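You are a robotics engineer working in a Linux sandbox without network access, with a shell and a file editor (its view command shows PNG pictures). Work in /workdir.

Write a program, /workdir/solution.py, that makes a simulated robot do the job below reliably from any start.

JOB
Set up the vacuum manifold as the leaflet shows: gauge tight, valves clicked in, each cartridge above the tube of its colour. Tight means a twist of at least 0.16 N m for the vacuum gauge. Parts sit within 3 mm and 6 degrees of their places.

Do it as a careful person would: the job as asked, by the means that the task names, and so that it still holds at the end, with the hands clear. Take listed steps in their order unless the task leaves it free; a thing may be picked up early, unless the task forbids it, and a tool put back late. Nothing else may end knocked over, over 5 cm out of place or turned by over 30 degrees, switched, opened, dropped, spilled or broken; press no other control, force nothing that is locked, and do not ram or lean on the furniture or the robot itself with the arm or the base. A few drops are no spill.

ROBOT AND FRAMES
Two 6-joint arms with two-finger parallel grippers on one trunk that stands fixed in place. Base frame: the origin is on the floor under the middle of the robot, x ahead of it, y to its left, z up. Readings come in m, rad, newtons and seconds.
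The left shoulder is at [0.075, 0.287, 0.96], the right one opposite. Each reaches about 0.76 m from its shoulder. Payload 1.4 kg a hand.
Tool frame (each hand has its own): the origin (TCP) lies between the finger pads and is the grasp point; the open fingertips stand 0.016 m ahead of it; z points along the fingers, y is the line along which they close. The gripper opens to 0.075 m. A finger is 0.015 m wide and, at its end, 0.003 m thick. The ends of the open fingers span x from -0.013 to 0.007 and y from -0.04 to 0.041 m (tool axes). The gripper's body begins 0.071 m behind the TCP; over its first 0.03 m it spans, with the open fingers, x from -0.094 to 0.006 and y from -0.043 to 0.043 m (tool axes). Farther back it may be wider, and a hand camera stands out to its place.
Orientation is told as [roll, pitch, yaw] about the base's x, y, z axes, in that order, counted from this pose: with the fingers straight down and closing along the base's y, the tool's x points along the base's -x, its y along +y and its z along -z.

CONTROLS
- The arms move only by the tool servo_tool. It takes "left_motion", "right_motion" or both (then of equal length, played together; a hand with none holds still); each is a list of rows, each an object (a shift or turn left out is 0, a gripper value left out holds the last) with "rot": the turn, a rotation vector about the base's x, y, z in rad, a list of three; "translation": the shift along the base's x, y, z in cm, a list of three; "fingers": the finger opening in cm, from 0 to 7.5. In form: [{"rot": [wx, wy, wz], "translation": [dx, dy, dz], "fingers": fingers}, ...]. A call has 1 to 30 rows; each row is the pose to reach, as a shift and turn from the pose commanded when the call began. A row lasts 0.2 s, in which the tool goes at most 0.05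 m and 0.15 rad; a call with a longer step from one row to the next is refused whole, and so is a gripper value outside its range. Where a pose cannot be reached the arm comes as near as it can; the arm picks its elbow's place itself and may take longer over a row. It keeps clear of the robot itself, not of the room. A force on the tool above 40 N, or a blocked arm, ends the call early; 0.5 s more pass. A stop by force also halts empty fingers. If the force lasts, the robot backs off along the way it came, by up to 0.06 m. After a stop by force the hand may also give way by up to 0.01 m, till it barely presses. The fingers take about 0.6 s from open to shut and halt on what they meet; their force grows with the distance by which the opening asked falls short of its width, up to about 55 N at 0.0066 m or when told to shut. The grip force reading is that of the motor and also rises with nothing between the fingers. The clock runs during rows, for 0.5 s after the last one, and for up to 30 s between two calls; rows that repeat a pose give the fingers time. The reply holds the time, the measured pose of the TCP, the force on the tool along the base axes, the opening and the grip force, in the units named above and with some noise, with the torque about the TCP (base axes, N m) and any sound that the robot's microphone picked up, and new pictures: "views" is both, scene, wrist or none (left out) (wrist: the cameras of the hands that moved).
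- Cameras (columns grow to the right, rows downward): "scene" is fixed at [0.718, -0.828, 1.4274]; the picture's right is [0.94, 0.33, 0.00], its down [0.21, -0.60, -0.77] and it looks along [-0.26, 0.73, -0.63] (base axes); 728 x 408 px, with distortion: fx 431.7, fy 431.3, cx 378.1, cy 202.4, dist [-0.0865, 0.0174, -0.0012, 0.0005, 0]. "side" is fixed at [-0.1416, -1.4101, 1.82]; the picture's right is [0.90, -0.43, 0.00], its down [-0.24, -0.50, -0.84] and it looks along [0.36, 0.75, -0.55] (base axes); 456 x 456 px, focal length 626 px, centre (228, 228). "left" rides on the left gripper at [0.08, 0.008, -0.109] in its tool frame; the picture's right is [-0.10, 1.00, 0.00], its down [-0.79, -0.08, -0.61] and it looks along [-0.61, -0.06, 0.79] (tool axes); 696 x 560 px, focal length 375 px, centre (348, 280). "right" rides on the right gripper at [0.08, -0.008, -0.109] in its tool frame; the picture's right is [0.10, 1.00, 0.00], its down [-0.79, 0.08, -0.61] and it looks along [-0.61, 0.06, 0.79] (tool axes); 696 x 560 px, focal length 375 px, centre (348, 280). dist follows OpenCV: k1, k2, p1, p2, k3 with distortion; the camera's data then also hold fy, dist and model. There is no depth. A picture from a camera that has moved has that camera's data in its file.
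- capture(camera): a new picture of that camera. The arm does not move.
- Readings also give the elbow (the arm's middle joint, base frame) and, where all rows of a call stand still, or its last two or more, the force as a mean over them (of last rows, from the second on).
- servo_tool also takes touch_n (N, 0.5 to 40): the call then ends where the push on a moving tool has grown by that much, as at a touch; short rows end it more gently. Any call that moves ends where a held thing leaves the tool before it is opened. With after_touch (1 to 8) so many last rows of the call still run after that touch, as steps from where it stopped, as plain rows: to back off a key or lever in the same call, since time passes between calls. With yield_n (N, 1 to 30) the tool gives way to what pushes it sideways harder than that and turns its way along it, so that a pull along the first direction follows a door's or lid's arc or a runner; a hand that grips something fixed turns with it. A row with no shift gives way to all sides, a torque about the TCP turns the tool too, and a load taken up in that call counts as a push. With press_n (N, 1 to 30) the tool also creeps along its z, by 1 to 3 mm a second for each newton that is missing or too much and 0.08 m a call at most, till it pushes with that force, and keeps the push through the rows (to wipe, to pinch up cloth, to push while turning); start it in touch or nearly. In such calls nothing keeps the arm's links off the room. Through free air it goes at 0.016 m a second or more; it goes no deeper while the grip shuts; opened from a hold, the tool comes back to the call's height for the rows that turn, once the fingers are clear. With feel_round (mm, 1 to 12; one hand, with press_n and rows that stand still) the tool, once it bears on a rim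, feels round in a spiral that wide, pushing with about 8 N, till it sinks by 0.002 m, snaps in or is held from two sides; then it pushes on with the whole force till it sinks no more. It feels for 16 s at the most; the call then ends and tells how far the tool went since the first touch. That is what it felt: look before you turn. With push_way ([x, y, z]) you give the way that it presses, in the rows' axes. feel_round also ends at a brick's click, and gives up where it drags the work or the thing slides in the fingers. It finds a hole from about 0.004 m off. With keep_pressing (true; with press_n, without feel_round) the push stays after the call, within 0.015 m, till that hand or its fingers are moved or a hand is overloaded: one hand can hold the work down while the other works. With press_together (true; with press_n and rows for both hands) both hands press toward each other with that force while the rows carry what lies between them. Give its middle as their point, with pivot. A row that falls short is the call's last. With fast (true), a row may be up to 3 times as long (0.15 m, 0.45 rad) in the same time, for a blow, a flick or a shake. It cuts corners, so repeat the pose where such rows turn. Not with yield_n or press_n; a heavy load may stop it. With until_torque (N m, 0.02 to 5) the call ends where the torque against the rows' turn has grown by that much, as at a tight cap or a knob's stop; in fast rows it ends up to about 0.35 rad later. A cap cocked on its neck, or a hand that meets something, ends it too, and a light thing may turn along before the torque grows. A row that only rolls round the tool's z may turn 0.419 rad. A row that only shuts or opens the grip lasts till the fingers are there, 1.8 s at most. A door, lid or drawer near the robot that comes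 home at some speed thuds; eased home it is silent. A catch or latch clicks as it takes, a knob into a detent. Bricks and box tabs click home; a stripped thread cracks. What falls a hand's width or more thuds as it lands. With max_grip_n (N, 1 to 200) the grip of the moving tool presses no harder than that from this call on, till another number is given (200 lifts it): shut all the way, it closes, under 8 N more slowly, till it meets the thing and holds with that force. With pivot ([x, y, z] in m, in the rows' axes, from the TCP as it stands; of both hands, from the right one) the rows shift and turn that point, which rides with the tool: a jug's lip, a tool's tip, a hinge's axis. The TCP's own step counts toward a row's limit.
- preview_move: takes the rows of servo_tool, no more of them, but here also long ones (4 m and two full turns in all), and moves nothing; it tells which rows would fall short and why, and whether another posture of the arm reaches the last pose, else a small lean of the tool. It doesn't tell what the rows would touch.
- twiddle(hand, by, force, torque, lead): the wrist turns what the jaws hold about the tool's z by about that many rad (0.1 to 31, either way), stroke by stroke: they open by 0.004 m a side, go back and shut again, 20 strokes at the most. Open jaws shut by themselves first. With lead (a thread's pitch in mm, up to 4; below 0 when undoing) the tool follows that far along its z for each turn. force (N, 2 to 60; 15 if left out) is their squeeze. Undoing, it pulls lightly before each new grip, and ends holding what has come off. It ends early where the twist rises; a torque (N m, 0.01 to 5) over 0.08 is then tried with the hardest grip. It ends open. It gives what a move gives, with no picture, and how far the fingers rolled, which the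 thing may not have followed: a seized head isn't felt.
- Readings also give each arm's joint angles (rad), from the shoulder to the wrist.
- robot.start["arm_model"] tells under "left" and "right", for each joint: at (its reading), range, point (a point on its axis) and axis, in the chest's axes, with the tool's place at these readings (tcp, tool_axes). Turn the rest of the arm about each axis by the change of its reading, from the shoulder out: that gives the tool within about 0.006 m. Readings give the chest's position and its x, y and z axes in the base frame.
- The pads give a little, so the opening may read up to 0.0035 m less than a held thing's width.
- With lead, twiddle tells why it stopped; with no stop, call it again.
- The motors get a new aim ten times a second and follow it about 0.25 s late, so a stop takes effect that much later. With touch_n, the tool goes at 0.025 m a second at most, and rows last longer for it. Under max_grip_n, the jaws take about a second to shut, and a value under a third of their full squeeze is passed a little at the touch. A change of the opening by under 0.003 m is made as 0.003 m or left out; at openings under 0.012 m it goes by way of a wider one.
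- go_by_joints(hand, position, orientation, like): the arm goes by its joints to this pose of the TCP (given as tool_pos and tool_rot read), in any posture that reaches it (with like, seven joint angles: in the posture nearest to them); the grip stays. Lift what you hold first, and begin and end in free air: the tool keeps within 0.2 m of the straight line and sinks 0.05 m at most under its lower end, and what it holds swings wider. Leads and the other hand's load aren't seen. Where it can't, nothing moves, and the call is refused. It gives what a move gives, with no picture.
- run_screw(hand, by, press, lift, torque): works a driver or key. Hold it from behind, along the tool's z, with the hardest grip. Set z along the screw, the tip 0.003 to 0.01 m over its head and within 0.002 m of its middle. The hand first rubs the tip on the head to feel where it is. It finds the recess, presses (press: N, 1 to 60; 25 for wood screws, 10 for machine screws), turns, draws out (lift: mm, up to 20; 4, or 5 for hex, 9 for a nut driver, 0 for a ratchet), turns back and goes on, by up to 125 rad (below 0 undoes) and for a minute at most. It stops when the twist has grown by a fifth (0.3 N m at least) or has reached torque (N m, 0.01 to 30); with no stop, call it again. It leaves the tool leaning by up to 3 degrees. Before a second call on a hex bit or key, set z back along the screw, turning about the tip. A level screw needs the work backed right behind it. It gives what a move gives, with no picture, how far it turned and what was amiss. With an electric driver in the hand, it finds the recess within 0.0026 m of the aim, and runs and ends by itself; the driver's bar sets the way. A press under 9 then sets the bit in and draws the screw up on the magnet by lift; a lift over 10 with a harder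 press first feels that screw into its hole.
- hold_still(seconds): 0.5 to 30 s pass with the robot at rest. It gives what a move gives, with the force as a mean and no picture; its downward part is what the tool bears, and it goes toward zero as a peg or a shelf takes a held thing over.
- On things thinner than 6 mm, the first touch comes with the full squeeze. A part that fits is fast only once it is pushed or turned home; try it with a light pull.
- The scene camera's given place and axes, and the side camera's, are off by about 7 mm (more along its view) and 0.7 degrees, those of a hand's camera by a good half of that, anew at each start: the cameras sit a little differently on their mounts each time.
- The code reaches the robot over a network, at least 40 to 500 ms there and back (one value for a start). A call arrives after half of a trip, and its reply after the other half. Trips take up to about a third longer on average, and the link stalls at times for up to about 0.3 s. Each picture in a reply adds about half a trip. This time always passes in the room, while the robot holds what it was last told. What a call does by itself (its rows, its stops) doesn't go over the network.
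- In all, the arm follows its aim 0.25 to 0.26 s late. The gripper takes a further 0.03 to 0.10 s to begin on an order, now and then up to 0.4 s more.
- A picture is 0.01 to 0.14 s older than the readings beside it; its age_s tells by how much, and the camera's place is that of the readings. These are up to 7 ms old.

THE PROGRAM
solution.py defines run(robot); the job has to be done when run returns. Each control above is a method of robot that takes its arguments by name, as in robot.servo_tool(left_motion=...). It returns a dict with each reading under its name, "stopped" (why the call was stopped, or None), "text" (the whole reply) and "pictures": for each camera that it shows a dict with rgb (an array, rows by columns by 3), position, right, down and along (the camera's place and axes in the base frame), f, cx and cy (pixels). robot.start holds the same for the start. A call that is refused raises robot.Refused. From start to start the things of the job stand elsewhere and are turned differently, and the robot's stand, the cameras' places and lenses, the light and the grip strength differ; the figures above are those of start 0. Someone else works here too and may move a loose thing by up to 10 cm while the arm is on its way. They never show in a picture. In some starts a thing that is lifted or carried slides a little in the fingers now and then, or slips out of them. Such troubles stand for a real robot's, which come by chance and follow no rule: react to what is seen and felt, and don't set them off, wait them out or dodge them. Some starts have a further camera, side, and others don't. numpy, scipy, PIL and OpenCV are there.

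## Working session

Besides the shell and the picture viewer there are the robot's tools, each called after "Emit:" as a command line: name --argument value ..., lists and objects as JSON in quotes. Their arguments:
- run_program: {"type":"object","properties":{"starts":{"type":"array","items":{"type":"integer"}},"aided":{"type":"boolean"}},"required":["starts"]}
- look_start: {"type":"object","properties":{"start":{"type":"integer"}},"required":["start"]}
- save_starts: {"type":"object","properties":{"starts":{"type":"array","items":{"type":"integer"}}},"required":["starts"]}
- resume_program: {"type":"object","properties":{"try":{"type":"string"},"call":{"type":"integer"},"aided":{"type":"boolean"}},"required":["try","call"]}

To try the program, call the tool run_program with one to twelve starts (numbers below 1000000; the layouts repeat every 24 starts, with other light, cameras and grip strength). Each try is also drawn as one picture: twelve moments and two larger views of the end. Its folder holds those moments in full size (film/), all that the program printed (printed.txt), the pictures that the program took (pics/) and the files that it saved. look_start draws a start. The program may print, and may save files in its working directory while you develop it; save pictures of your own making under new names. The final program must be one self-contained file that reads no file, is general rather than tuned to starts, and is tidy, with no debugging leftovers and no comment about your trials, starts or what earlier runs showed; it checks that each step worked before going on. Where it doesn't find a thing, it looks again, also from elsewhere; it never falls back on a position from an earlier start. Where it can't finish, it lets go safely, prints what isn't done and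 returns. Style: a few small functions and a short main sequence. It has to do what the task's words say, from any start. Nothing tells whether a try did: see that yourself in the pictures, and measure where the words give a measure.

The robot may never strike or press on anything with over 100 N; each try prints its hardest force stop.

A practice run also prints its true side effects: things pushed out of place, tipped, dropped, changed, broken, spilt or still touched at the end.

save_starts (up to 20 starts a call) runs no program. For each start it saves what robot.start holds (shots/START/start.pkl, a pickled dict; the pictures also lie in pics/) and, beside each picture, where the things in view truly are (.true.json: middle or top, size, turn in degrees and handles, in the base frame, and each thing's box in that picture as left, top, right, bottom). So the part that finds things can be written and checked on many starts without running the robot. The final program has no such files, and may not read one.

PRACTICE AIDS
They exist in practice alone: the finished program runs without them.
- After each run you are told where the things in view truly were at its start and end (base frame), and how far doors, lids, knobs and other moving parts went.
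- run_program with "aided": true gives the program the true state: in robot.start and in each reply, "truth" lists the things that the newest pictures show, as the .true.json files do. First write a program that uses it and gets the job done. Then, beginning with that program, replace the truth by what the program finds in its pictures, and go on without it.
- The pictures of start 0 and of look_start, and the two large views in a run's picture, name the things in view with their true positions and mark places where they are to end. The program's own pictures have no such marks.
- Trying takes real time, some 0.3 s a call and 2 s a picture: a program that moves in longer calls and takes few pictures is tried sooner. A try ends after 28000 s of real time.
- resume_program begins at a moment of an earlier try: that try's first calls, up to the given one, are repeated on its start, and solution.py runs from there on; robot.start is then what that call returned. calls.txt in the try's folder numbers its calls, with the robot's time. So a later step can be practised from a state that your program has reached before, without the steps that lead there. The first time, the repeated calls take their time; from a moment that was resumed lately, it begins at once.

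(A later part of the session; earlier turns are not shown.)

```bash
cd /workdir; cat src/d_vision2.py src/d_vision3.py src/e_arms.py src/f_room.py
```

```text
# ---------------------------------------------------------------- searching the table

BENCH, BACKDROP = np.array([[0.2, -0.62], [0.8, 0.62]]), np.array([[0.55, -0.45], [0.84, 0.5]])
DECKS = {STAND: 20 * MM, COVER: 34 * MM, RACK: 4 * MM}


def slopes(views, looks, z, area, grid, others):
    """The mean gradient of each channel over the level plane z, as the views show it."""
    x, y = np.meshgrid(*(np.arange(a, b, grid, dtype=np.float32) for a, b in area.T), indexing="ij")
    totals, weight = {look: np.zeros((2, *x.shape), np.float32) for look in looks}, np.full(x.shape, 0.5, np.float32)
    for view in views:
        H = np.array([[view.f, 0, view.centre[0]], [0, view.f, view.centre[1]], [0, 0, 1]]) @ (
            inv(view.camera) @ shift(*area[0], z))[:3, [1, 0, 3]] * [grid, grid, 1]
        warp = dict(M=H, dsize=x.shape[::-1], flags=cv2.INTER_LINEAR | cv2.WARP_INVERSE_MAP)
        ex, ey, ez = (view.camera[:3, 3] - z * UP).astype(np.float32)
        shown = cv2.erode(cv2.warpPerspective(view.free & view.beside(others, z), **warp), None)
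        shown = shown / (1 + ((x - ex) ** 2 + (y - ey) ** 2) / ez ** 2)
        if shown.any():
            rgb = cv2.GaussianBlur(cv2.warpPerspective(cv2.blur(view.rgb, (2, 2), anchor=(0, 0)), **warp).astype(np.float32), (0, 0), 0.7)
            for look, total in totals.items():
                slope = np.array(np.gradient(channel(rgb, look))) / (channel(rgb, "light") + 20)
                total += shown * slope / np.sqrt((slope ** 2).sum(0) + 0.06 ** 2)
            weight += shown
    return {look: total / weight for look, total in totals.items()}


def top_outline(shape, rest):
    """The main level of the edges of a resting shape, seen from above: points, inward directions, looks."""
    edges = [(apply(rest, p), np.broadcast_to(-out, p.shape) @ rest[:3, :3].T, [look] * len(p))
             for p, _, out, look in shape.edges(apply(inv(rest), 9 * UP), 2 * MM) if look != "any" and len(p)]
    points, inward, looks = (np.concatenate(part) for part in zip(*edges))
    level = (np.abs(points[:, 2] - np.median(points[:, 2])) < 12 * MM) & ((looks != "dark") | (shape is not GAUGE))
    return points[level], unit(inward[level, :2]), looks[level]


def proposals(views, shape, rest, area, others):
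    """The likeliest poses of a shape that lies like rest, shifted and turned on the table."""
    points, inward, looks = top_outline(shape, rest)
    size = norm(points[:, :2], axis=1).max()
    grid = np.clip(size / 18, 1.5 * MM, 3 * MM)
    maps, half = slopes(views, set(looks), np.median(points[:, 2]), area, grid, others), int(size / grid) + 2
    best = yaws = np.zeros_like(maps[looks[0]][0])
    for yaw in np.linspace(0, 2 * np.pi, 1 if shape is GAUGE else max(30, 5 * half // 2), endpoint=False):
        R, score = turn(z=yaw)[:2, :2], 0
        cells = (points[:, :2] @ R.T / grid).round().astype(int) + half
        for look, axis in itertools.product(maps, (0, 1)):
            kernel = np.zeros((2 * half + 1, 2 * half + 1), np.float32)
            np.add.at(kernel, tuple(cells[looks == look].T), (inward[looks == look] @ R.T)[:, axis] / len(cells))
            score = score + cv2.filter2D(maps[look][axis], -1, kernel, borderType=cv2.BORDER_CONSTANT)
        if shape in SLIM:
            onward = (1.6 * size / grid * R[:, 0]).round().astype(int)
            score = score - np.minimum(*(np.roll(cv2.dilate(score, None), way * onward, (0, 1)) for way in (1, -1))).clip(0)
        yaws, best = np.where(score > best, yaw, yaws), np.maximum(score, best)
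    peaks = np.argwhere((best == cv2.dilate(best, np.ones((9, 9)))) & (best > 0.08))
    peaks = sorted(map(tuple, peaks), key=lambda cell: -best[cell])
    return (shift(*(area[0] + grid * np.array(cell))) @ turn(z=yaws[cell]) for cell in peaks)


def resting(shape, z=TABLE):
    """The pose in which a shape lies at the origin, on a level surface."""
    if shape not in SLIM:
        return shift(z=z)
    radius, length = (6.8 * MM, 40 * MM) if shape is VALVE else (8 * MM, shape.bounds[1, 2])
    return shift(z=z + radius) @ turn(y=np.pi / 2 - 0.032 * (shape in CARTRIDGES)) @ shift(z=-length / 2)


def fitted(views, thing, others, reaches=(7, 5, 3, 2, 1.5)):
    """The thing, fitted to the views that show most of it."""
    points = apply(thing.pose, thing.shape.skin[::1 + len(thing.shape.skin) // 40])
    merits = {view: view.shows(points, others).mean() ** 2 / norm(view.camera[:3, 3] - thing.centre) for view in views}
    thing.match = thing.seen = 0
    if best := sorted(filter(merits.get, views), key=merits.get)[-7:]:
        adjust(best, [thing], reaches, others, slack=0.5)
    return thing


def overlap(thing, others):
    """The part of a thing's axis that runs inside another thing."""
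    points = apply(thing.pose, np.outer(np.linspace(0.1, 0.9, 12), thing.shape.bounds[1] * UP))
    return max([np.mean(other.distance(points, MM) < 0) for other in others], default=0)


def lying(views, shape, others, area, z, doubt, count):
    """Where the views show such a shape lying at height z."""
    rest = resting(shape, z)
    ways = (Thing(shape, place @ turn(z=yaw) @ rest, doubt) for place in proposals(views, shape, rest, area, others)
            for yaw in (0, np.pi))
    free = (thing for thing in ways if overlap(thing, others) < 0.4)
    return [fitted(views, thing, others) for thing in itertools.islice(free, 2 * count)]


def standing(views, shape, others):
    """Where they show it upright in a hole of the stand."""
    holes = SLOTS if shape in TUBES else [shift(x * MM, y * MM, 10 * MM) for x, y in STAND_HOLES]
    ways = [Thing(shape, stand.pose @ hole, SEATED) for stand in others if stand.shape is STAND for hole in holes]
    return [fitted(views, thing, others, (3, 2, 1.5)) for thing in ways if overlap(thing, others) < 0.4]


def search(views, shape, others, count):
    """Up to count new things of this shape: on the table, in the stand, or on top of another thing."""
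    doubt = LOOSE if shape in SLIM and shape is not VALVE else UPRIGHT
    places = [lambda: lying(views, shape, others, BACKDROP if shape is LEAFLET else BENCH, TABLE, doubt, 3 + 2 * count)]
    if shape in SLIM:
        places.insert(shape not in TUBES, lambda: standing(views, shape, others))
    for other in others if shape in SLIM or shape is GAUGE else ():
        if other.shape in DECKS:
            area = other.centre[:2] + np.array([[-0.15], [0.15]])
            places.append(partial(lying, views, shape, others, area, other.pose[2, 3] + DECKS[other.shape], LOOSE, 3))
    ways, found = [], []
    for place in places:
        ways, found = sorted(ways + place(), key=lambda thing: -thing.match), []
        for thing in ways:
            if thing.match > (0.58 if shape is VALVE else 0.42) and len(found) < count and overlap(thing, others + found) < 0.3:
                found.append(thing)
        if len(found) == count and found[-1].match > 0.55:
            break
    return found


def calibrate(views):
    """Learns the arms' errors from the first views; gives the big parts."""
    shared, things = shared_features(views), []
    adjust(views, [], (40, 20, 10, 5, 3, 2, 1.5), shared=shared, calibrate=True)
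    for shape in COVER, RACK, TANK, STAND:
        for thing in sorted(lying(views, shape, things, BENCH, TABLE, UNSURE, 2), key=lambda thing: -thing.match)[:1]:
            things.append(Thing(shape, shift(*thing.pose[:2, 3], TABLE) @ turn(z=heading(thing.pose[:3, 0]))))
    adjust(views, things, (14, 10, 7, 5, 3, 2, 1.5), shared=shared, calibrate=True)
    return [thing for thing in things if thing.match > 0.45]


# ---------------------------------------------------------------- arms

OPEN = 0.075
DITHER = np.array([0.5, 1, -1, 1, 1, 1])


class Trouble(Exception):
    """A step didn't go as it should."""


class Arm:
    """One arm. Its aim and its readings q are motor angles; a posture is the joints' true angles."""

    def __init__(self, robot, side, calibration):
        self.robot, self.side, self.calibration = robot, side, calibration
        self.aim, self.opening, self.held = joint_readings(side, robot.start), OPEN, None
        self.residue, self.droop, self.bias, self.heard = np.zeros(6), np.zeros(6), np.zeros(6), ""
        self.read(robot.start)

    def read(self, reply):
        self.reply, self.q, self.gap = reply, joint_readings(self.side, reply), reply[self.side + "_finger_gap"]
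        self.play = np.clip((self.aim - self.q) / 0.002, -1, 1)
        self.terms = error_terms(self.side, self.q, self.play)

    @property
    def error(self):
        return self.calibration.error(self.side, self.terms) + self.residue

    @property
    def posture(self):
        return self.q + self.error

    @property
    def pose(self):
        return self.tool(self.posture)

    def tool(self, posture):
        return self.calibration.stand() @ forward(self.side, posture)

    def solve(self, pose):
        """The posture for a tool pose, or None where it is out of reach."""
        posture = inverse(self.side, inv(self.calibration.stand()) @ pose)
        return posture if posture is not None and self.leeway(posture).min() > 0 else None

    def reach(self, pose):
        if (posture := self.solve(pose)) is None:
            raise Trouble(f"the {self.side} arm can't reach that far")
        return posture

    def leeway(self, posture):
        """How far each motor is from its stops."""
        q = posture - self.error
        return np.minimum(q - LOWER, UPPER - q) - 0.02

    def motors(self, posture):
        return posture - self.calibration.error(self.side, error_terms(self.side, posture, np.zeros(6))) - self.residue

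    def body(self, posture, gap):
        frames = self.calibration.stand() @ np.array(links(self.side, posture))
        things = [Thing(FINGERS[s], frames[6] @ shift(y=s * gap / 2)) for s in (1, -1)]
        return things + [Thing(shape, frames[link]) for link, shape in LINKS.items()]

    def play_rows(self, aims, look=False, **options):
        """Runs the motors through a list of aims, a row each."""
        for first in range(0, len(aims), 30):
            start, part = forward(self.side, self.aim), np.clip(aims[first:first + 30], LOWER, UPPER)
            rows = [{"translation": (100 * (T - start)[:3, 3]).tolist(), "rot": rotvec(T @ inv(start)).tolist(),
                     "fingers": 100 * self.opening} for T in (forward(self.side, aim) for aim in part)]
            views = "wrist" if look and first + 30 >= len(aims) else "none"
            reply = self.robot.servo_tool(views=views, **{self.side + "_motion": rows}, **options)
            self.aim = joint_readings(self.side, reply) if reply["stopped"] else part[-1]
            self.heard += reply["text"]
            self.read(reply)
            if reply["stopped"]:
                self.droop = self.bias = np.zeros(6)
                raise Trouble(f"the {self.side} arm was stopped: {reply['stopped']}")

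    def follow(self, postures):
        """Swings through postures that have free room between them."""
        self.bias = self.droop
        self.play_rows(paced(self.side, [self.aim] + [self.motors(posture) + self.droop for posture in postures]))

    def glide(self, pose, calm=True, push=None, step=8 * MM):
        """Moves the tool along a straight line. A fading shiver at the end frees the joints from their friction.

        With push, a force and its point in the tool's axes, the motors are aimed as far beyond as it takes to push so.
        """
        start, aims, bias = self.tool(self.aim - self.bias + self.error), [self.aim], self.droop
        count = int(max(norm((pose - start)[:3, 3]), 0.15 * norm(rotvec(pose @ inv(start)))) / step) + 1
        for k in range(count):
            posture = self.reach(tool := blend(start, pose, (k + 1) / count))
            if push:
                bias = self.droop + torques(self.side, posture, push[0], apply(tool, push[1])) / STIFFNESS
            aims.append(self.motors(posture) + bias)
        aims, self.bias = spaced(self.side, aims, 15 * MM), bias
        if calm:
            swings = np.r_[np.full(len(aims), 0.01), np.linspace(0.016, 0.005, 10), 0]
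            aims = [aims[min(k, len(aims) - 1)] + DITHER * swing * (-1) ** k for k, swing in enumerate(swings)]
        self.play_rows(aims)

    def settle(self, pose, within=0.6 * MM):
        """Brings the tool to a pose in free air, and learns how the arm droops there."""
        for gain in 1, 0.6, 0.5:
            self.glide(pose)
            log("  settle", (self.pose - pose)[:3, 3] / MM)
            self.droop = self.droop + gain * (self.reach(pose) - self.posture)
            if norm((self.pose - pose)[:3, 3]) < within:
                return

    def grip(self, opening, force=200):
        self.opening = min(opening, OPEN)
        self.play_rows([self.aim] * 4, max_grip_n=force)

    def look(self):
        self.play_rows([self.aim], look=True)
        view = View(self.calibration, self.side, self.reply["pictures"][self.side], self.q, self.play, self.gap)
        view.residue = self.residue
        view.update()
        return view


def row_counts(side, path, step):
    """How many rows it takes to get to each of the aims of a path."""
    poses = [forward(side, q) for q in path]
    return np.cumsum([0] + [max(norm((B - A)[:3, 3]), 0.27 * norm(rotvec(B @ inv(A))), 1e-9) / step for A, B in zip(poses, poses[1:])])


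def spaced(side, path, step):
    """The aims after the first, with more between those that lie too far apart."""
    counts = np.ceil(np.diff(row_counts(side, path, step))).astype(int)
    return [q for a, b, count in zip(path, path[1:], counts) for q in np.linspace(a, b, count + 1)[1:]]


def paced(side, corners):
    """Aims along the corners, a row apart, with a gentle start and end."""
    path = np.vstack([corners[0]] + [np.linspace(a, b, 13)[1:] for a, b in zip(corners, corners[1:])])
    rows = row_counts(side, path, 35 * MM)
    pace = np.minimum(1, 0.35 * np.minimum(count := np.arange(1, np.ceil(rows[-1]) + 3), count[::-1]))
    return np.column_stack([np.interp(np.cumsum(pace) / pace.sum() * rows[-1], rows, joint) for joint in path.T])


# ---------------------------------------------------------------- free room

FURNITURE = [Thing(Shape().box((100, 1200), (-1200, 1200), (0, 736)), np.eye(4)),
             Thing(Shape().box((-200, 135), (-240, 240), (0, 990)), np.eye(4)),
             Thing(Shape().box((450, 800), (-900, -590), (0, 950)), np.eye(4))]


class Room:
    """What stands in one arm's way."""

    def __init__(self, arm, things, other_arm):
        self.arm, self.things = arm, things + other_arm
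        self.spare = np.r_[np.zeros(len(things)), np.full(len(other_arm), 30 * MM)]
        self.boxes = np.array([extent(apply(thing.pose, list(itertools.product(*thing.shape.bounds.T)))) for thing in self.things])

    def gaps(self, posture, gap, load=None):
        """The arm's distance from each of the things, up to 15 mm; load is what it holds."""
        body, gaps, reach = self.arm.body(posture, gap), np.full(len(self.things), 15 * MM), 15 * MM + self.spare
        if load:
            body.append(Thing(load.shape, body[2].pose @ load.local))
        for piece in body:
            points = apply(piece.pose, piece.shape.skin)
            low, high = extent(points)
            for k in np.flatnonzero(np.maximum(low - self.boxes[:, 1], self.boxes[:, 0] - high).max(1) < reach):
                gaps[k] = min(gaps[k], self.things[k].distance(points, reach[k]).min() - self.spare[k])
        return gaps

    def route(self, goal):
        """Postures that lead freely to the goal: a short way through some random ones."""
        arm, random = self.arm, np.random.default_rng(0)
        gaps = partial(self.gaps, gap=max(arm.gap, arm.opening), load=arm.held)
        ends, levers = np.array([arm.posture, goal]), np.array([0.5, 0.5, 0.4, 0.25, 0.2, 0.12])
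        needs = np.array([gaps(end) - 2 * MM for end in ends])
        if (needs[1][self.spare > 0] < 0).any():
            raise Trouble(f"the other arm is in the way of the {arm.side} one")

        def free(posture):
            need = (needs + 0.1 * norm((posture - ends) * levers, axis=1)[:, None]).min(0).clip(max=13 * MM)
            return (gaps(posture) > need).all()

        def open_way(a, b):
            count = int(np.abs((b - a) * levers).sum() / (20 * MM)) + 2
            return all(free(a + part * (b - a)) for part in random.permutation(np.arange(1, count) / count))

        lifted = (arm.solve(shift(z=height) @ arm.tool(end)) for end in ends for height in (0.03, 0.06, 0.09, 0.12, 0.16))
        nodes, known = [*ends, *(node for node in lifted if node is not None and free(node))], {}
        for spread in 0, 0.03, 0.05, 0.08, 0.12:
            for part in random.uniform(-0.2, 1.2, 40 if spread else 0).clip(0, 1):
                node = ends[0] + part * (ends[1] - ends[0]) + spread * (random.normal(size=6) * 0.6 - (0, 0.8, 0.5, 0, 0, 0)) / levers
                if arm.leeway(node).min() > 0.05 and free(node):
                    nodes.append(node)
            lengths = cdist(*[np.array(nodes) * levers] * 2) + 0.01
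            for _ in range(60):
                for edge in (edge for edge in known if not known[edge]):
                    lengths[edge] = lengths[edge[::-1]] = np.inf
                before, way = dijkstra(lengths, indices=1, return_predecessors=True)[1], [0]
                while before[way[-1]] >= 0:
                    way.append(before[way[-1]])
                for edge in zip(way, way[1:]):
                    known[edge] = known.get(edge) or open_way(nodes[edge[0]], nodes[edge[1]])
                    if not known[edge]:
                        break
                else:
                    if way[-1] == 1:
                        return [nodes[k] for k in way[1:]]
                    break
        raise Trouble(f"the {arm.side} arm finds no free way")


def extent(points):
    return points.min(0), points.max(0)
```

```bash
cd /workdir; cat src/g_grasp.py src/h_bench.py src/i_handling.py src/j_job.py
```

```text
# ---------------------------------------------------------------- planning grips

BACK = 45 * MM
Hold = namedtuple("Hold", "cost grip point width")
Station = namedtuple("Station", "cost tool opening part")
Plan = namedtuple("Plan", "cost room hold pick put")
COST = itemgetter(0)
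ASKEW = sorted(((yaw / 18) ** 2 + (roll / 12) ** 2, np.radians(yaw), np.radians(roll))
               for yaw in (0, -15, 15, -30, 30, -45, 45) for roll in (0, -8, 8, -16, 16, -24, 24, -32, 32))


def holds(shape):
    """The ways to hold a shape: how awkward, the tool's pose in its axes, the point and the width held."""
    def ways(points, turns, leans, width, depth, cost=0.0):
        return [Hold(cost + (lean / 70) ** 2, shift(*point) @ way @ turn(y=np.radians(lean)) @ DOWN @ shift(MM, 0, -depth * MM),
                     point, width * MM) for point in np.array(points) * MM for way in turns for lean in leans]

    upright, level = range(-40, 41, 10), [np.eye(4)]
    along, across = [np.eye(4), turn(z=np.pi)], [turn(z=np.pi / 2), turn(z=-np.pi / 2)]
    if shape is TANK:
        return ways([(0, -43.5, 88)], along, upright, 8, 2)
    if shape is RACK:
        return ways([(x, 0, 80) for x in (-95, 95)], across, upright, 10, 4)
    if shape is COVER:
        return [hold for x in range(-60, 61, 20) for hold in ways([(x, 0, 43)], along, upright, 26, 9.5, (x / 30) ** 2)]
    if shape is GAUGE:
        return ways([(0, 0, 22)], level, range(-50, 51, 10), 35.6, 7)
    if shape in TUBES:
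        return ways([(0, 0, 68)], level, range(-50, 51, 10), 16, 6) + ways([(0, 0, 60)], level, (-65, -90, 90), 16, 9, 2)
    leans = -55, -65, -75, -90, -105, -120, -130, 55, 70, 90, 110, 130
    if shape is VALVE:
        endwise = [turn(x=np.pi / 2), turn(x=-np.pi / 2)]
        return ways([(0, 0, 21)], level, leans, 14, 9) + ways([(0, y, 15.5) for y in (-5, 5)], endwise, range(-120, -59, 15), 31, 9, 6)
    return [hold for z, cost in ((26, 0), (40, 0.5), (58, 1.5)) for hold in ways([(0, 0, z)], level, leans, 14, 9, cost)]


def spins(shape, pose):
    """The turns about its own axis that make no difference to a shape in that pose."""
    if shape in (TANK, RACK, COVER):
        return [pose @ turn(z=spin) for spin in (0, np.pi)[:1 + (shape is RACK)]]
    if pose[2, 2] > 0.9:
        return [pose @ turn(z=spin) for spin in np.arange(24) * np.pi / 12]
    return [frame(way * UP, pose[:3, 2], pose[:3, 3]) for way in (1, -1)]


def pinches(shape, pose, hold, askew):
    """Tool poses for a hold, easiest first. A loose part may be taken askew: the closing fingers set it straight."""
    floor = pose[2, 3] + 35 * MM if shape is COVER else TABLE - 0.5 * MM
    tips = np.array([(x, y * (hold.width / 2 + 2.2 * MM), 16 * MM) for x in (-4 * MM, 6 * MM) for y in (1, -1)])
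    starts = [(spun, spun @ hold.grip, shift(*apply(spun, hold.point))) for spun in spins(shape, pose)]
    for cost, yaw, roll in askew:
        for spun, tool, pivot in starts:
            tool = pivot @ turn(z=yaw) @ turn(*roll * unit(np.cross(tool[:3, 1], UP))) @ inv(pivot) @ tool
            short = max(floor - apply(tool, tips)[:, 2].min(), 0) / max(-tool[2, 2], 0.01)
            if tool[2, 2] < 0.3 and short < 5.2 * MM:
                yield Station(cost, tool @ shift(z=-short), hold.width / np.cos(yaw) + 20 * MM * abs(np.tan(yaw)), spun)


def strain(arm, tool, rise):
    """How near a grip at this tool pose, with the ways to and from it, takes the joints to their stops."""
    postures = []
    for pose in tool, shift(z=rise) @ tool, tool @ shift(z=-BACK):
        postures.append(arm.solve(pose))
        if postures[-1] is None:
            return np.inf
    leeway = np.min([arm.leeway(posture) for posture in postures], axis=0)
    return np.sum((0.15 / leeway) ** 2) + 0.1 * np.sum((postures[0][4:] - (np.pi / 2, 0)) ** 2)


def crowding(room, tool, opening, rise):
    """How near the arm comes to other things there; small lying parts may be nudged."""
    least = np.array([-3 * MM if thing.shape in SLIM and thing.pose[2, 2] < 0.9 else 0.3 * MM for thing in room.things])
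    gaps = np.inf
    for pose in tool, tool @ shift(z=-BACK / 2), tool @ shift(z=-BACK), shift(z=rise / 2) @ tool, shift(z=rise) @ tool:
        posture = room.arm.solve(pose)
        if posture is None or ((gaps := np.minimum(gaps, room.gaps(posture, opening))) < least).any():
            return np.inf
    return 2 * np.sum(np.maximum(1 - gaps[1:] / (6 * MM), 0) ** 2)


def station(room, shape, pose, hold, limit, askew=ASKEW[:1]):
    """The easiest way, below a limit of cost, for an arm to have a part at that pose in that hold; or None."""
    rise, best = rise_from(room.things, pose), None
    ways = itertools.takewhile(lambda way: way.cost < limit, pinches(shape, pose, hold, askew))
    for way in ways:
        cost = way.cost + strain(room.arm, way.tool, rise)
        for spare, aside in (14, 0), (7, 0), (12, 4), (12, -4):
            if cost + abs(aside) / 4 < limit:
                tool, opening = way.tool @ shift(y=aside * MM), way.opening + spare * MM
                total = cost + abs(aside) / 4 + crowding(room, tool, opening, rise)
                if total < limit:
                    limit, best = total - 0.2, Station(total, tool, opening, way.part)
    return best


def rise_from(things, pose):
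    """How far a part has to go up from a pose to be free of what it stands in."""
    tops = [thing.pose[2, 3] + thing.shape.bounds[1, 2] for thing in things
            if thing.shape in (TANK, COVER, STAND, VALVE) and thing.pose[2, 3] < pose[2, 3] - 2 * MM
            and (np.abs(apply(inv(thing.pose), pose[:3, 3])[:2]) < thing.shape.bounds[1, :2]).all()]
    return max(25 * MM, max(tops, default=0) + 15 * MM - pose[2, 3])


def picks(rooms, thing, limit, choice=None):
    """For each arm and hold that can take the thing up: a plan without its end; easiest first."""
    loose = thing.shape is COVER or thing.pose[2, 2] < 0.9
    ways = [(room, hold, station(room, thing.shape, thing.pose, hold, limit - hold.cost, ASKEW if loose else ASKEW[:1]))
            for room in rooms for hold in choice or holds(thing.shape)]
    return sorted((Plan(hold.cost + pick.cost, room, hold, pick, None) for room, hold, pick in ways if pick), key=COST)


def finish(plans, shape, goal, limit):
    """The easiest of these plans that also brings the part to the goal, or None."""
    best = None
    for plan in plans:
        if plan.cost < limit and (put := station(plan.room, shape, goal, plan.hold, limit - plan.cost)):
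            limit = plan.cost + put.cost
            best = plan._replace(cost=limit, put=put)
    return best


# ---------------------------------------------------------------- the bench

PARK = np.array([-0.6, 0.1, 1.8, 1.4, 1.5, 0.0])
SURVEY = np.array([[-0.1, 0.2, 1.8, 0.6, 2.0, -1.4], [-0.3, 0.4, 1.3, 1.4, 1.5, -0.9], [-0.4, 0.2, 1.8, 1.4, 1.4, -0.5],
                   [-0.4, 0.4, 1.5, 1.1, 1.4, 1.2], [-0.3, 0.0, 2.0, 0.8, 1.3, 1.3], [0.4, -0.1, 2.2, 1.1, 2.2, -1.2],
                   [0.3, 0.6, 1.2, 1.4, 1.7, -0.4], [0.8, 0.4, 1.5, 1.3, 1.8, -0.3], [0.8, 0.6, 1.2, 1.3, 2.2, -1.5],
                   [0.9, 0.6, 1.2, 0.8, 1.8, -1.3], [0.7, 0.2, 1.9, 0.5, 1.2, 1.5], [0.5, 0.6, 1.2, 1.1, 0.9, 1.4]])


class Bench:
    """The two arms and what they know of the things on the table."""

    def __init__(self, robot):
        self.calibration = Calibration()
        self.arms = [Arm(robot, side, self.calibration) for side in SIGN]
        self.things = []

    def other(self, arm):
        return self.arms[arm is self.arms[0]]

    def find(self, shape):
        return next(thing for thing in self.things if thing.shape is shape)

    def loose(self, shape):
        return [thing for thing in self.things if thing.shape is shape and not isinstance(thing.holder, Thing)]

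    def room(self, arm, *postures):
        """The room for an arm, with the other one where it is or in the given postures."""
        other = self.other(arm)
        body = [piece for posture in postures or [other.posture] for piece in other.body(posture, other.gap)]
        return Room(arm, FURNITURE + [thing for thing in self.things if thing is not arm.held], body)

    def travel(self, arm, posture):
        """Swings an arm to a posture; the other one makes way if it has to."""
        other = self.other(arm)
        try:
            way = self.room(arm).route(posture)
        except Trouble:
            other.follow(self.room(other).route(PARK))
            way = self.room(arm).route(posture)
        arm.follow(way)

    def look(self, arm):
        view, other = arm.look(), self.other(arm)
        view.blockers = other.body(other.posture, other.gap)
        return view

    def survey(self):
        views = []
        for arm in self.arms:
            self.travel(self.other(arm), PARK)
            for posture in SURVEY if arm.side == "right" else SURVEY[::-1]:
                if self.room(arm).gaps(posture, OPEN).min() > 10 * MM:
                    self.travel(arm, posture)
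                    views.append(self.look(arm))
        return views

    def refit(self, arm, views, things, reaches=(12, 8, 5, 3, 2, 1.5)):
        """Fits things, and what the arm holds, to views of which the first is that arm's own."""
        held = [arm.held] if arm.held else []
        for thing in held:
            thing.holder = views[0]
        adjust(views, things + held, reaches, self.things, slack=3)
        for thing in held:
            thing.holder = arm
        arm.residue = views[0].residue

    def observe(self, arm, points, postures=(), across=None, but=()):
        """Takes an arm to where its camera sees the points well, clear of the other arm's coming postures."""
        room, mount, other = self.room(arm, *postures), self.calibration.mount(arm.side), self.other(arm)
        blockers = other.body(other.posture, other.gap) + [thing for thing in self.things if thing not in but]
        postures = [arm.posture] + [arm.solve(camera @ inv(mount)) for camera in cameras_on(points.mean(0))]
        ways, best = [], (np.inf, None)
        for posture in (posture for posture in postures if posture is not None and arm.leeway(posture).min() > 0.05):
            camera = arm.tool(posture) @ mount
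            (x, y, z), ray = apply(inv(camera), points).T, unit(points.mean(0) - camera[:3, 3])
            framed = (np.abs(x) < 0.8 * z) & (0.15 * z < -y) & (-y < 0.65 * z)
            cost = 8 * abs(z.mean()) + 8 * (1 - framed.mean()) + 2 * (ray[2] + 0.5) ** 2 + 0.4 * norm(posture - arm.posture) ** 0.25
            ways.append((cost + (0 if across is None else 2 * (unit(ray[:2]) @ unit(across[:2])) ** 2), posture, camera))
        for cost, posture, camera in itertools.takewhile(lambda way: way[0] < best[0], sorted(ways, key=COST)):
            if room.gaps(posture, arm.gap).min() > 10 * MM:
                cost += 5 * np.any([thing.hides(camera[:3, 3], points) for thing in blockers], axis=0).mean()
                best = min(best, (cost, posture), key=COST)
        if best[1] is None:
            raise Trouble(f"the {arm.side} arm finds no place to look from")
        if norm(best[1] - arm.posture) > 0.01:
            self.travel(arm, best[1])


def cameras_on(target):
    """Camera poses all round a point, which have it in the clear part of their picture."""
    random = np.random.default_rng(1)
    for bearing, dip, roll, distance in random.uniform((0, 0.15, 0, 0.17), (2 * np.pi, 1.3, 2 * np.pi, 0.45), (4000, 4)):
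        ray = np.array([np.cos(bearing) * np.cos(dip), np.sin(bearing) * np.cos(dip), -np.sin(dip)])
        yield frame(UP, ray, target - distance * ray) @ turn(z=roll) @ turn(x=-0.36)


# ---------------------------------------------------------------- taking and setting down

IN_HAND = np.array([0.004, 0.0005, 0.004, 0.02, 0.15, 0.02])
SPARE_AREA = np.array([[0.31, -0.46], [0.60, 0.44]])


def plan_for(bench, part, goal):
    """The easiest plan that brings a part to the goal, or None; and all the ways to take it up."""
    rooms = [bench.room(arm, PARK) for arm in bench.arms]
    for pick_limit, limit in (5, 8), (25, 14):
        ways = picks(rooms, part, pick_limit)
        if plan := finish(ways, part.shape, goal, limit):
            break
    return plan, ways


def grasp(bench, part, plan):
    """Looks at the part from close by, then closes the hand on it."""
    arm, before = plan.room.arm, part.pose
    log("plan", part.shape.name, arm.side, plan.cost, plan.hold.point / MM, plan.hold.cost, plan.pick.cost)
    arm.opening = min(plan.pick.opening, OPEN)
    bench.travel(arm, arm.reach(plan.pick.tool @ shift(z=-BACK)))
    arm.settle(plan.pick.tool @ shift(z=-BACK), np.inf)
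    part.doubt = UPRIGHT
    bench.refit(arm, views := [bench.look(arm)], [part])
    tool = part.pose @ inv(before) @ plan.pick.tool
    log("spot", part.match, part.seen, (tool - plan.pick.tool)[:3, 3] / MM, np.degrees(rotvec(part.pose @ inv(before))), views=views, things=[part])
    arm.glide(tool @ shift(z=-BACK / 2), calm=False)
    arm.settle(tool, 1.5 * MM)
    arm.grip(0)
    log("grip", arm.gap / MM, (arm.pose - tool)[:3, 3] / MM)
    if abs(arm.gap - plan.hold.width) > 4 * MM:
        let_go(arm, plan.pick.opening)
        raise Trouble(f"the grip on the {part.shape.name} failed")
    return arm


def take(bench, part, plan):
    arm, rise, hold = grasp(bench, part, plan), rise_from(bench.things, part.pose), plan.hold
    short = apply(inv(plan.pick.tool) @ plan.pick.part, hold.point) - apply(inv(hold.grip), hold.point)
    part.local, part.holder, part.doubt, arm.held = shift(z=short[2]) @ inv(hold.grip), arm, IN_HAND, part
    arm.glide(shift(z=rise) @ arm.pose, calm=False)
    before = part.local
    bench.refit(arm, views := [bench.look(arm)], [])
    log("in hand", arm.gap / MM, part.match, part.seen, (part.local - before)[:3, 3] / MM, np.degrees(rotvec(part.local @ inv(before))), views=views, things=[part])
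    return arm


def put_station(bench, arm, goal):
    """How the arm gets what it holds to the goal, or None."""
    grip = inv(arm.held.local)
    return station(bench.room(arm, PARK), arm.held.shape, goal, Hold(0, grip, grip[:3, 3], arm.gap), np.inf)


def let_go(arm, opening):
    """Opens the hand where it is, without strain, and draws it back."""
    tool = arm.pose
    arm.glide(tool, calm=False)
    arm.grip(opening)
    if arm.held:
        arm.held.local, arm.held.holder, arm.held = tool @ arm.held.local, None, None
    arm.glide(tool @ shift(z=-BACK), calm=False)


def spare_places(bench, part, keep_clear=()):
    """Free places on the table, those first where the part lies best for the next grip."""
    others = [thing for thing in bench.things if thing is not part] + list(keep_clear)
    heights = np.array([thing.pose[2, 3] - TABLE + thing.shape.bounds[1, 2] * max(thing.pose[2, 2], 0.2) for thing in others])
    needs, places = 15 * MM + heights.clip(max=0.11) * (0.1 if part.shape is COVER else 0.7), []
    for x, y, yaw in np.random.default_rng(2).uniform((*SPARE_AREA[0], -np.pi), (*SPARE_AREA[1], np.pi), (3000, 3)):
        out = min((np.array([x, y, 0.96]) - shoulder(side) for side in SIGN), key=norm)
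        best = bench.find(TANK).pose[:3, 0] if part.shape is COVER else unit(out)
        awry = 0 if part.shape is GAUGE else 1 - best @ turn(z=yaw)[:3, 0]
        places.append((4 * awry + ((norm(out) - 0.38) / 0.1) ** 2, shift(x, y) @ turn(z=yaw) @ resting(part.shape)))
    for _, place in sorted(places, key=COST):
        points = apply(place, part.shape.skin[::3])
        inside = (points[:, :2] > SPARE_AREA[0] - 20 * MM).all() and (points[:, :2] < SPARE_AREA[1] + 20 * MM).all()
        if inside and all(other.distance(points, need).min() >= need for other, need in zip(others, needs)):
            yield place


def set_down(bench, arm, places):
    """Lays what the arm holds at the first of the places that it can reach."""
    part = arm.held
    for place in places:
        if (put := put_station(bench, arm, place)) and put.cost < 12:
            tool = put.tool
            bench.travel(arm, arm.reach(shift(z=25 * MM) @ tool))
            arm.settle(shift(z=15 * MM) @ tool, np.inf)
            arm.glide(tool)
            let_go(arm, put.opening)
            part.local = put.part
            log("set down", part.shape.name, part.centre)
            return
    raise Trouble(f"there is no place for the {part.shape.name}")


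def relocate(bench, part, ways, keep_clear=()):
    """Moves a part to where it is out of the way and easier to take."""
    for place in spare_places(bench, part, keep_clear) if ways else ():
        if plan := finish(ways, part.shape, place, ways[0].cost + 5):
            return set_down(bench, take(bench, part, plan), itertools.chain([place], spare_places(bench, part, keep_clear)))
    raise Trouble(f"no hand gets at the {part.shape.name}")


def fetch(bench, shape, goal):
    """Takes up a loose part of this shape in a way that suits the goal; gives the arm."""
    for _ in range(4):
        options = []
        for part in bench.loose(shape):
            plan, ways = plan_for(bench, part, goal)
            if plan:
                return take(bench, part, plan)
            options.append((ways[0].cost if ways else np.inf, part, ways))
        relocate(bench, *min(options, key=COST)[1:])
    raise Trouble(f"no grip on the {shape.name} suits its place")


# ---------------------------------------------------------------- putting together

def line_up(bench, arm, base, seat, depth):
    """Brings the held part over its seat, by the cameras of both hands; gives the tool's station there."""
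    part, other = arm.held, bench.other(arm)
    if not (put := put_station(bench, arm, base.pose @ seat)):
        raise Trouble(f"the {part.shape.name} lies badly in the hand")
    seat, rise, height = inv(base.pose) @ put.part, rise_from(bench.things, put.part), depth + 12 * MM
    coming = [arm.reach(pose) for pose in (shift(z=rise) @ put.tool, put.tool, put.tool @ shift(z=-BACK))]
    bench.travel(arm, coming[0])
    arm.settle(shift(z=height) @ put.tool, np.inf)
    foot = part.shape.skin[part.shape.skin[:, 2] < 30 * MM]
    mouth = np.vstack([apply(shift(z=z) @ put.part, foot[::1 + len(foot) // 20]) for z in (0, depth)])
    bench.observe(other, mouth, coming, mouth.mean(0) - (arm.pose @ MOUNTS[arm.side])[:3, 3], (part, base))
    for _ in range(4):
        base.doubt = KNOWN
        bench.refit(arm, views := [bench.look(arm), bench.look(other)], [base])
        tool, miss = base.pose @ seat @ inv(part.local), inv(shift(z=height) @ base.pose @ seat) @ part.pose
        log("line up", part.match, base.match, miss[:3, 3] / MM, np.degrees(rotvec(miss)), arm.residue * 1e3, views=views, things=[part, base])
        arm.settle(shift(z=height) @ tool, 0.8 * MM)
        if norm(miss[:3, 3]) < 3 * MM:
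            return put._replace(tool=tool, part=base.pose @ seat)
    raise Trouble(f"the {part.shape.name} doesn't line up")


def lower(arm, put, depth):
    """Lowers the held part into its seat; gives how far it stays above it."""
    for height in max(depth - 8 * MM, 0), -MM:
        arm.glide(shift(z=height) @ put.tool, step=4 * MM)
        log("lowered", height, (arm.held.pose - put.part)[:3, 3] / MM, np.degrees(rotvec(arm.held.pose @ inv(put.part))))
    return (arm.held.pose - put.part)[2, 3]


# ---------------------------------------------------------------- sliding the tank

WORK_DISTANCE, SLIDING_FORCE = 0.385, 9.5


def slide(arm, tank, goal):
    """Slides the tank, which the hand grips or touches, over the table to the goal."""
    grip, way = inv(arm.pose) @ tank.pose, unit((goal - tank.pose)[:3, 3])
    arm.glide(goal @ inv(grip), calm=False, push=(SLIDING_FORCE * way, np.zeros(3)), step=5 * MM)
    moved = arm.pose @ grip
    log("slid", (moved - goal)[:3, 3] / MM, np.degrees(rotvec(moved @ inv(goal))))
    tank.local = shift(*(arm.pose - tank.pose @ inv(grip))[:2, 3]) @ tank.pose
    let_go(arm, arm.opening or 25 * MM)


def draw_near(bench, tank):
    """Draws the tank towards the robot, so that the hands reach its top and the parts behind it."""
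    goal = shift(x=min(WORK_DISTANCE - tank.pose[0, 3], 0)) @ tank.pose
    lane = [Thing(TANK, blend(tank.pose, goal, part)) for part in (0.33, 0.67, 1)]
    for part in [thing for thing in bench.things if thing.shape in (*SLIM, GAUGE, COVER) and not thing.holder]:
        points, need = apply(part.pose, part.shape.skin), (8 if part.shape is COVER else 22) * MM
        if lane[-1].distance(points).min() < need or min(ghost.distance(points).min() for ghost in lane) < 6 * MM:
            relocate(bench, part, picks([bench.room(arm, PARK) for arm in bench.arms], part, 25), lane)
    arm = grasp(bench, tank, plan_for(bench, tank, goal)[0])
    slide(arm, tank, shift(*(goal - tank.pose)[:3, 3]) @ tank.pose)
    arm = bench.other(arm)
    bench.observe(arm, apply(tank.pose, TANK.skin[::50]), but=[tank])
    tank.doubt = UPRIGHT
    bench.refit(arm, views := [bench.look(arm)], [tank])
    log("tank", tank.match, (tank.pose - goal)[:3, 3] / MM, np.degrees(rotvec(tank.pose @ inv(goal))), views=views, things=[tank])


def push_back(bench, tank, home):
    """Pushes the tank back to where it stood, with the fingertips low on its front wall."""
    point = np.array([0, -47.5, 55]) * MM
    touches = [Hold(yaw ** 2, shift(*point) @ turn(z=np.pi / 2 + yaw) @ turn(y=-lean) @ DOWN @ shift(z=-25 * MM), point, 0)
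               for yaw in np.linspace(-0.6, 0.6, 7) for lean in (1, 1.15, 1.3)]
    plan = finish(picks([bench.room(arm, PARK) for arm in bench.arms], tank, 25, touches), TANK, home, 50)
    arm = plan.room.arm
    arm.opening = 0
    bench.travel(arm, arm.reach(plan.pick.tool @ shift(z=-BACK)))
    arm.glide(plan.pick.tool @ shift(z=10 * MM))
    slide(arm, tank, home)


# ---------------------------------------------------------------- the job

Step = namedtuple("Step", "shape base seat depth")


def mount(bench, shape, base, seat, depth):
    arm = fetch(bench, shape, base.pose @ seat)
    keep("held")
    part, put = arm.held, line_up(bench, arm, base, seat, depth)
    keep("lined", put)
    lower(arm, put, depth)
    keep("lowered", put)
    let_go(arm, put.opening)
    part.local, part.holder = seat, base
    keep("mounted")
    return part
```

```bash
cd /workdir; cat dev/harness.py dev/job.py dev/fake.py dev/build.py dev/util.py dev/ed.py dev/last.sh dev/stack.py dev/data.py dev/refit.py; ls runs; cat solution.py
```

```text
from data import *
class Proxy:
    def __init__(s,robot):s._r=robot;s.last=robot.start;s.n=0;s.start=robot.start;s.Refused=robot.Refused
    def __getattr__(s,name):
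        f=getattr(s._r,name)
        def call(**k):
            r=f(**k);s.n+=1;s.last=r
            if r.get('stopped'):print('STOP',s.n,r['stopped'])
            return r
        return call
def which(robot):
    p=np.r_[robot.start['left_tool_pos'],robot.start['right_tool_pos']]
    return min(range(24),key=lambda k:norm(p-np.r_[(d:=pickle.load(open(f'/workdir/shots/{k}/start.pkl','rb')))['left_tool_pos'],d['right_tool_pos']]))
def known(robot):
    k=which(robot);robot=Proxy(robot);cal,B=undump(f'/workdir/dev/x{k}.pkl')
    b=Bench(robot);b.calibration.values=cal.values;b.things=B
    for a in b.arms:a.read(a.reply);a.target=a.pose
    return b,robot
T0=time.time();CUR={}
def log(*a,views=None,things=None):
    r=CUR['robot'];f=lambda x:np.round(x,2) if isinstance(x,np.ndarray) else round(float(x),3) if isinstance(x,(float,np.floating)) else x
    line=' '.join(str(f(x)) for x in ('[%d %ds %ds]'%(r.n,getattr(r,'last',{}).get('t',0),time.time()-T0),*a))
    open('log.txt','a').write(line+'\n')
    if views:
        ims=[overlay(v,things,s=620,others=CUR['bench'].things,pad=25) for v in views];cv2.imwrite('o%04d.jpg'%r.n,mont(ims,2))
core.log=log
def keep(name,extra=None):
    b,r=CUR['bench'],CUR['robot'];b.extra=extra;dump((b,r.n),'ck%04d.pkl'%r.n);log('CHECKPOINT',name)
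core.keep=keep
def begin(robot):
    """fresh start with stored stock, or a resumed one"""
    t=robot.start['t']
    if t==0:b,robot=known(robot)
    else:
        robot=Proxy(robot);q=robot.start['right_tool_pos']
        for f in sorted(glob.glob('/workdir/runs/*/ck*.pkl'),reverse=True):
            try:b,n=undump(f,robot)
            except Exception:continue
            if min(abs(a.reply['t']-t) for a in b.arms)<1e-6 and all(norm(np.subtract(a.reply[a.side+'_tool_pos'],robot.start[a.side+'_tool_pos']))<.004 for a in b.arms):break
        else:raise Exception('no checkpoint')
        robot.n=n;print('from',f)
    CUR.update(bench=b,robot=robot);cv2.setNumThreads(1)
    return b
_refit=Bench.refit
def refit(b,arm,views,things,*a,**k):
    if CUR.get('record',1):dump((b,arm,views,things,CUR['robot'].last.get('truth')),'fit%04d.pkl'%CUR['robot'].n)
    return _refit(b,arm,views,things,*a,**k)
Bench.refit=refit
from harness import *
def job(b,upto=99):
    tank,rack,cover=b.find(TANK),b.find(RACK),b.find(COVER)
    if not hasattr(b,'home'):b.home=tank.pose
    if not rack.holder:mount(b,RACK,tank,shift(z=.011),.098)
    if tank.pose[0,3]>.40:draw_near(b,tank);core.keep('near')
    for s,x in zip(TUBES,PLACES):
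        if b.loose(s):mount(b,s,rack,shift(x*MM,0,.004),.048)
    if not cover.holder:mount(b,COVER,tank,shift(z=.083),.026)
    if upto<1:return
    if b.loose(GAUGE):mount(b,GAUGE,cover,shift(.11,0,.042),.0085)
    valves=[mount(b,VALVE,cover,shift(x*MM,0,.042),.009) for x in PLACES[:len(b.loose(VALVE))]]
    for s,v in zip(CARTRIDGES,valves):mount(b,s,v,shift(z=.021),.010)
    push_back(b,tank,b.home)
def run(robot):job(begin(robot),0)
"""logic test without the simulator"""
from harness import *
import job,traceback
class Fake:
    def __init__(s,k):s.start=pickle.load(open(f'/workdir/shots/{k}/start.pkl','rb'))
S={}
def play_rows(a,aims,look=False,**o):
    S['t']+=.2*len(aims)+.7+2*look
    a.aim=np.array(aims[-1]);a.q=a.aim-a.bias;a.terms=error_terms(a.side,a.q,np.zeros(6));a.gap=a.opening if a.opening>0 else S.get('w',0) if not a.held else a.gap
Arm.play_rows=play_rows
Bench.look=lambda b,a:a.play_rows([a.aim],True)
def rf(b,a,v,things,*x,**k):
    for t in things+[a.held]*bool(a.held):t.match=.9
Bench.refit=rf
_g=core.grasp
def g(b,p,plan):S['w']=plan.hold.width;S['o'].append('%s%s%d'%(p.shape.name.split()[-1][:2],plan.room.arm.side[0].upper(),plan.cost));return _g(b,p,plan)
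core.grasp=g
core.log=lambda *a,**k:S['o'].append('v') if a[0]=='set down' else 0
core.keep=lambda *a:0
for k in map(int,sys.argv[1:]):
    cal,B=undump(f'x{k}.pkl');b=Bench(Fake(k));b.calibration.values=cal.values;b.things=B;S.update(t=0,o=[]);t0=time.time()
    try:job.job(b);e=''
    except Exception as x:e=repr(x)+' '+'<'.join(f.name for f in traceback.extract_tb(x.__traceback__)[:1:-1]);dump((b,0),f'fail{k}.pkl')
    print(k,*S['o'],'sim %d cpu %d'%(S['t'],time.time()-t0),e,flush=True)
"""build.py: core.py only; build.py NAME: stub for dev/NAME.py; build.py final: solution.py"""
import glob,sys
s=''.join(open(f).read() for f in sorted(glob.glob('/workdir/src/*.py')))
open('/workdir/dev/core.py','w').write(s)
if sys.argv[1:]==['final']:open('/workdir/solution.py','w').write(s)
elif sys.argv[1:]:open('/workdir/solution.py','w').write(f"import sys;sys.path.insert(0,'/workdir/dev')\nfrom {sys.argv[1]} import run\n")
import sys,glob,pickle;sys.path.insert(0,'/workdir/dev')
from core import *
from mont import mont
np.set_printoptions(precision=4,suppress=True,linewidth=170)
COL={'any':(255,0,255),'dark':(0,255,255),'light':(0,0,255)}
def overlay(view,things,box=None,s=2,gain=1.3,others=(),pad=15):
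    E=[visible_edges(view,t,list(things)+list(others)) for t in things]
    P=np.vstack([view.project(e[0]) for e in E]);L=np.concatenate([e[2] for e in E])
    if box is None:
        if not len(P):return np.zeros((10,10,3),np.uint8)
        a=np.maximum(P.min(0)-pad,0).astype(int);b=(P.max(0)+pad).astype(int);box=(*a,*b)
    x0,y0,x1,y1=box
    im=view.rgb[y0:y1,x0:x1,::-1]
    if s>50: s=s/max(im.shape[:2])
    o=cv2.convertScaleAbs(cv2.resize(im,None,fx=s,fy=s,interpolation=cv2.INTER_CUBIC),alpha=gain)
    for p,l in zip(P,L):cv2.circle(o,tuple((((p-[x0,y0]+.5)*s-.5)*16).astype(int).tolist()),16,COL.get(l,(0,255,0)),-1,cv2.LINE_AA,4)
    return o
def save(ims,cols,name='a'): cv2.imwrite(f'/workdir/v/{name}.png',mont(ims,cols))
def recs(run): return [pickle.load(open(f,'rb')) for f in sorted(glob.glob(f'/workdir/runs/{run}*/rec_*.pkl'))]
def fit_shape(make,P,free,pairs,reach=3,iters=3):
    """pairs: (view,thing) ; make(P)->Shape"""
    for it in range(iters):
        sh=make(P);meas=[]
        for v,t in pairs:
            t.shape=sh;p,n,l=visible_edges(v,t,())
            if len(p)<3:meas.append(None);continue
            o,s=edge_offsets(v,p,n,l,reach);k=s>0.3
            meas.append(((v.project(p)+n*o[:,None])[k],n[k],v.project(p)[k],s[k]))
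        def res(P):
            sh=make(P);out=[]
            for (v,t),m in zip(pairs,meas):
                if m is None:continue
                t.shape=sh;p,n,l=visible_edges(v,t,());u=v.project(p)
                if not len(u):out.append(np.zeros(len(m[0])));continue
                d=m[2][:,None]-u[None];c=np.abs((d*n[None]).sum(2))*4+norm(d,axis=2)+30*(1-m[1]@n.T);j=c.argmin(1)
                out.append(np.where(c.min(1)<6,((m[0]-u[j])*n[j]).sum(1),np.nan))
            return np.concatenate(out)
        r=res(P);J=np.array([(res({**P,k:P[k]+0.1})-r)/0.1 for k in free]).T;J[~(np.abs(J)<8)]=0;r=np.nan_to_num(r,nan=9);d=np.zeros(len(free))
        for _ in range(5):
            w=1/(1+((r+J@d)/(0.25*reach))**2)**1.5;H=(J.T*w)@J+np.eye(len(free))*.5;d=-np.linalg.solve(H,(J.T*w)@r)
        for k,x in zip(free,d):P[k]+=x
    for v,t in pairs:t.shape=make(P)
    print({k:round(float(P[k]),2) for k in free},'med',np.median(np.abs(r)).round(2),len(r))
def ortho(V,things=(),box=(.75,.2,.55,-.6),g=.001,z=TABLE+.007):
    x,y=np.meshgrid(np.arange(box[0],box[1],-g),np.arange(box[2],box[3],-g),indexing='ij');G=np.dstack([x,y,x*0+z]);S=[]
    for v in V:
        u=v.project(G);s=v.sample(u);ok=(u>0).all(-1)&(cv2.remap(v.free,*np.moveaxis(u.astype(np.float32),-1,0),0)>0)
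        if ok.any():s[~ok]=np.nan;S.append(s.astype(np.float16))
    import warnings;warnings.simplefilter('ignore')
    im=np.nan_to_num(np.nanmedian(np.array(S),0)).astype(np.float32);im=(im*170/np.percentile(im,85)).clip(0,255).astype(np.uint8)[...,::-1].copy()
    px=lambda p:(int((box[2]-p[1])/g),int((box[0]-p[0])/g))
    for t in things:
        P=np.array([px(p) for p in apply(t.pose,t.shape.skin)]);cv2.polylines(im,[cv2.convexHull(P)],True,(255,0,255),1)
        cv2.circle(im,px(t.pose[:3,3]),2,(0,255,255),-1);cv2.putText(im,'%.2f'%t.match,tuple(np.add(px(t.centre),(8,0)).tolist()),0,.4,(255,255,0))
    return im
import core
SH={s.name:s for s in KIT}
class Pk(pickle.Pickler):
    def persistent_id(self,o):
        if isinstance(o,Shape) and o.name in SH:return o.name
        if type(o).__name__ in('Proxy','Fake'):return 'robot'
class Up(pickle.Unpickler):
    robot=None
    def persistent_load(self,n):return self.robot if n=='robot' else SH[n]
def dump(o,f):Pk(open(f,'wb')).dump(o)
def undump(f,robot=None):u=Up(open(f,'rb'));u.robot=robot;return u.load()
def sub(f,a,b,n=1):
    f='/workdir/src/'+f;s=open(f).read();assert s.count(a)>=1,(f,a);open(f,'w').write(s.replace(a,b) if n==0 else s.replace(a,b,n))
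cd /workdir; d=$(ls -d runs/* | tail -1); date; echo $d; cat $d/log.txt | tail -${1:-60}
import cv2,numpy as np,sys,glob
d=sorted(glob.glob('/workdir/runs/%s*'%sys.argv[1]))[-1]
fs=[f'{d}/o{int(n):04d}.jpg' for n in sys.argv[2:]] or sorted(glob.glob(d+'/o*.jpg'))[-2:]
a=[cv2.imread(f) for f in fs];w=max(i.shape[1] for i in a)
cv2.imwrite('/workdir/v/a.png',np.vstack([np.pad(i,((0,0),(0,w-i.shape[1]),(0,0))) for i in a]))
from util import *
import json,time,os
def load(k):
    f=sorted(glob.glob(f'/workdir/runs/*_start{k}/survey.pkl'))[-1]
    cal=Calibration()
    return cal,[View(cal,d['side'],d['pic'],d['q'],d['play'],d['gap']) for d in pickle.load(open(f,'rb'))]
def truth(k):
    T={}
    for f in glob.glob(f'/workdir/shots/{k%24}/pics/*.true.json'):
        for t in json.load(open(f))['things']:T[(t['name'],*t['centre'])]=t
    return list(T.values())
from harness import *
CUR['record']=0;ims=[]
for f in sys.argv[1:]:
    r,n=f.split(':');b,arm,views,things,tr=undump(glob.glob(f'../runs/{r}_*/fit{int(n):04d}.pkl')[0]);p0=[t.pose for t in things];h=arm.held;l0=h.local if h else 0
    t0=time.time();b.refit(arm,views,things)
    for t,p in zip(things,p0):print(t.shape.name,round(t.match,2),t.seen,(t.pose-p)[:3,3]*1e3,np.degrees(rotvec(t.pose@inv(p))),t.pose[:3,3])
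    if h:print('held',round(h.match,2),(h.local-l0)[:3,3]*1e3,np.degrees(rotvec(h.local@inv(l0))),'centre',h.centre,[x['centre'] for x in tr or [] if norm(x['centre']-h.centre)<.012],'rel',apply(inv(things[0].pose),h.pose[:3,3])*1e3 if things else '')
    print([(v.residue*1e3).round(1) for v in views],'%.1fs'%(time.time()-t0))
    if h:h.holder=views[0]
    ims+=[overlay(v,things+[h]*bool(h),s=620,others=b.things,pad=25) for v in views]
save(ims,2)
002_start1
004_start0
005_start0
006_start0
007_start0
007_start1
007_start2
007_start3
008_start0
008_start2
009_start2
010_start11
010_start14
010_start19
010_start22
010_start7
011_start10
011_start12
011_start13
011_start4
011_start5
011_start6
011_start8
011_start9
012_start15
012_start16
012_start17
012_start18
012_start20
012_start21
012_start23
013_start3
014_start3
015_start3
016_start3
017_start3
018_start10
019_start10
020_start10
021_start10
import sys;sys.path.insert(0,'/workdir/dev')
from job import run
```

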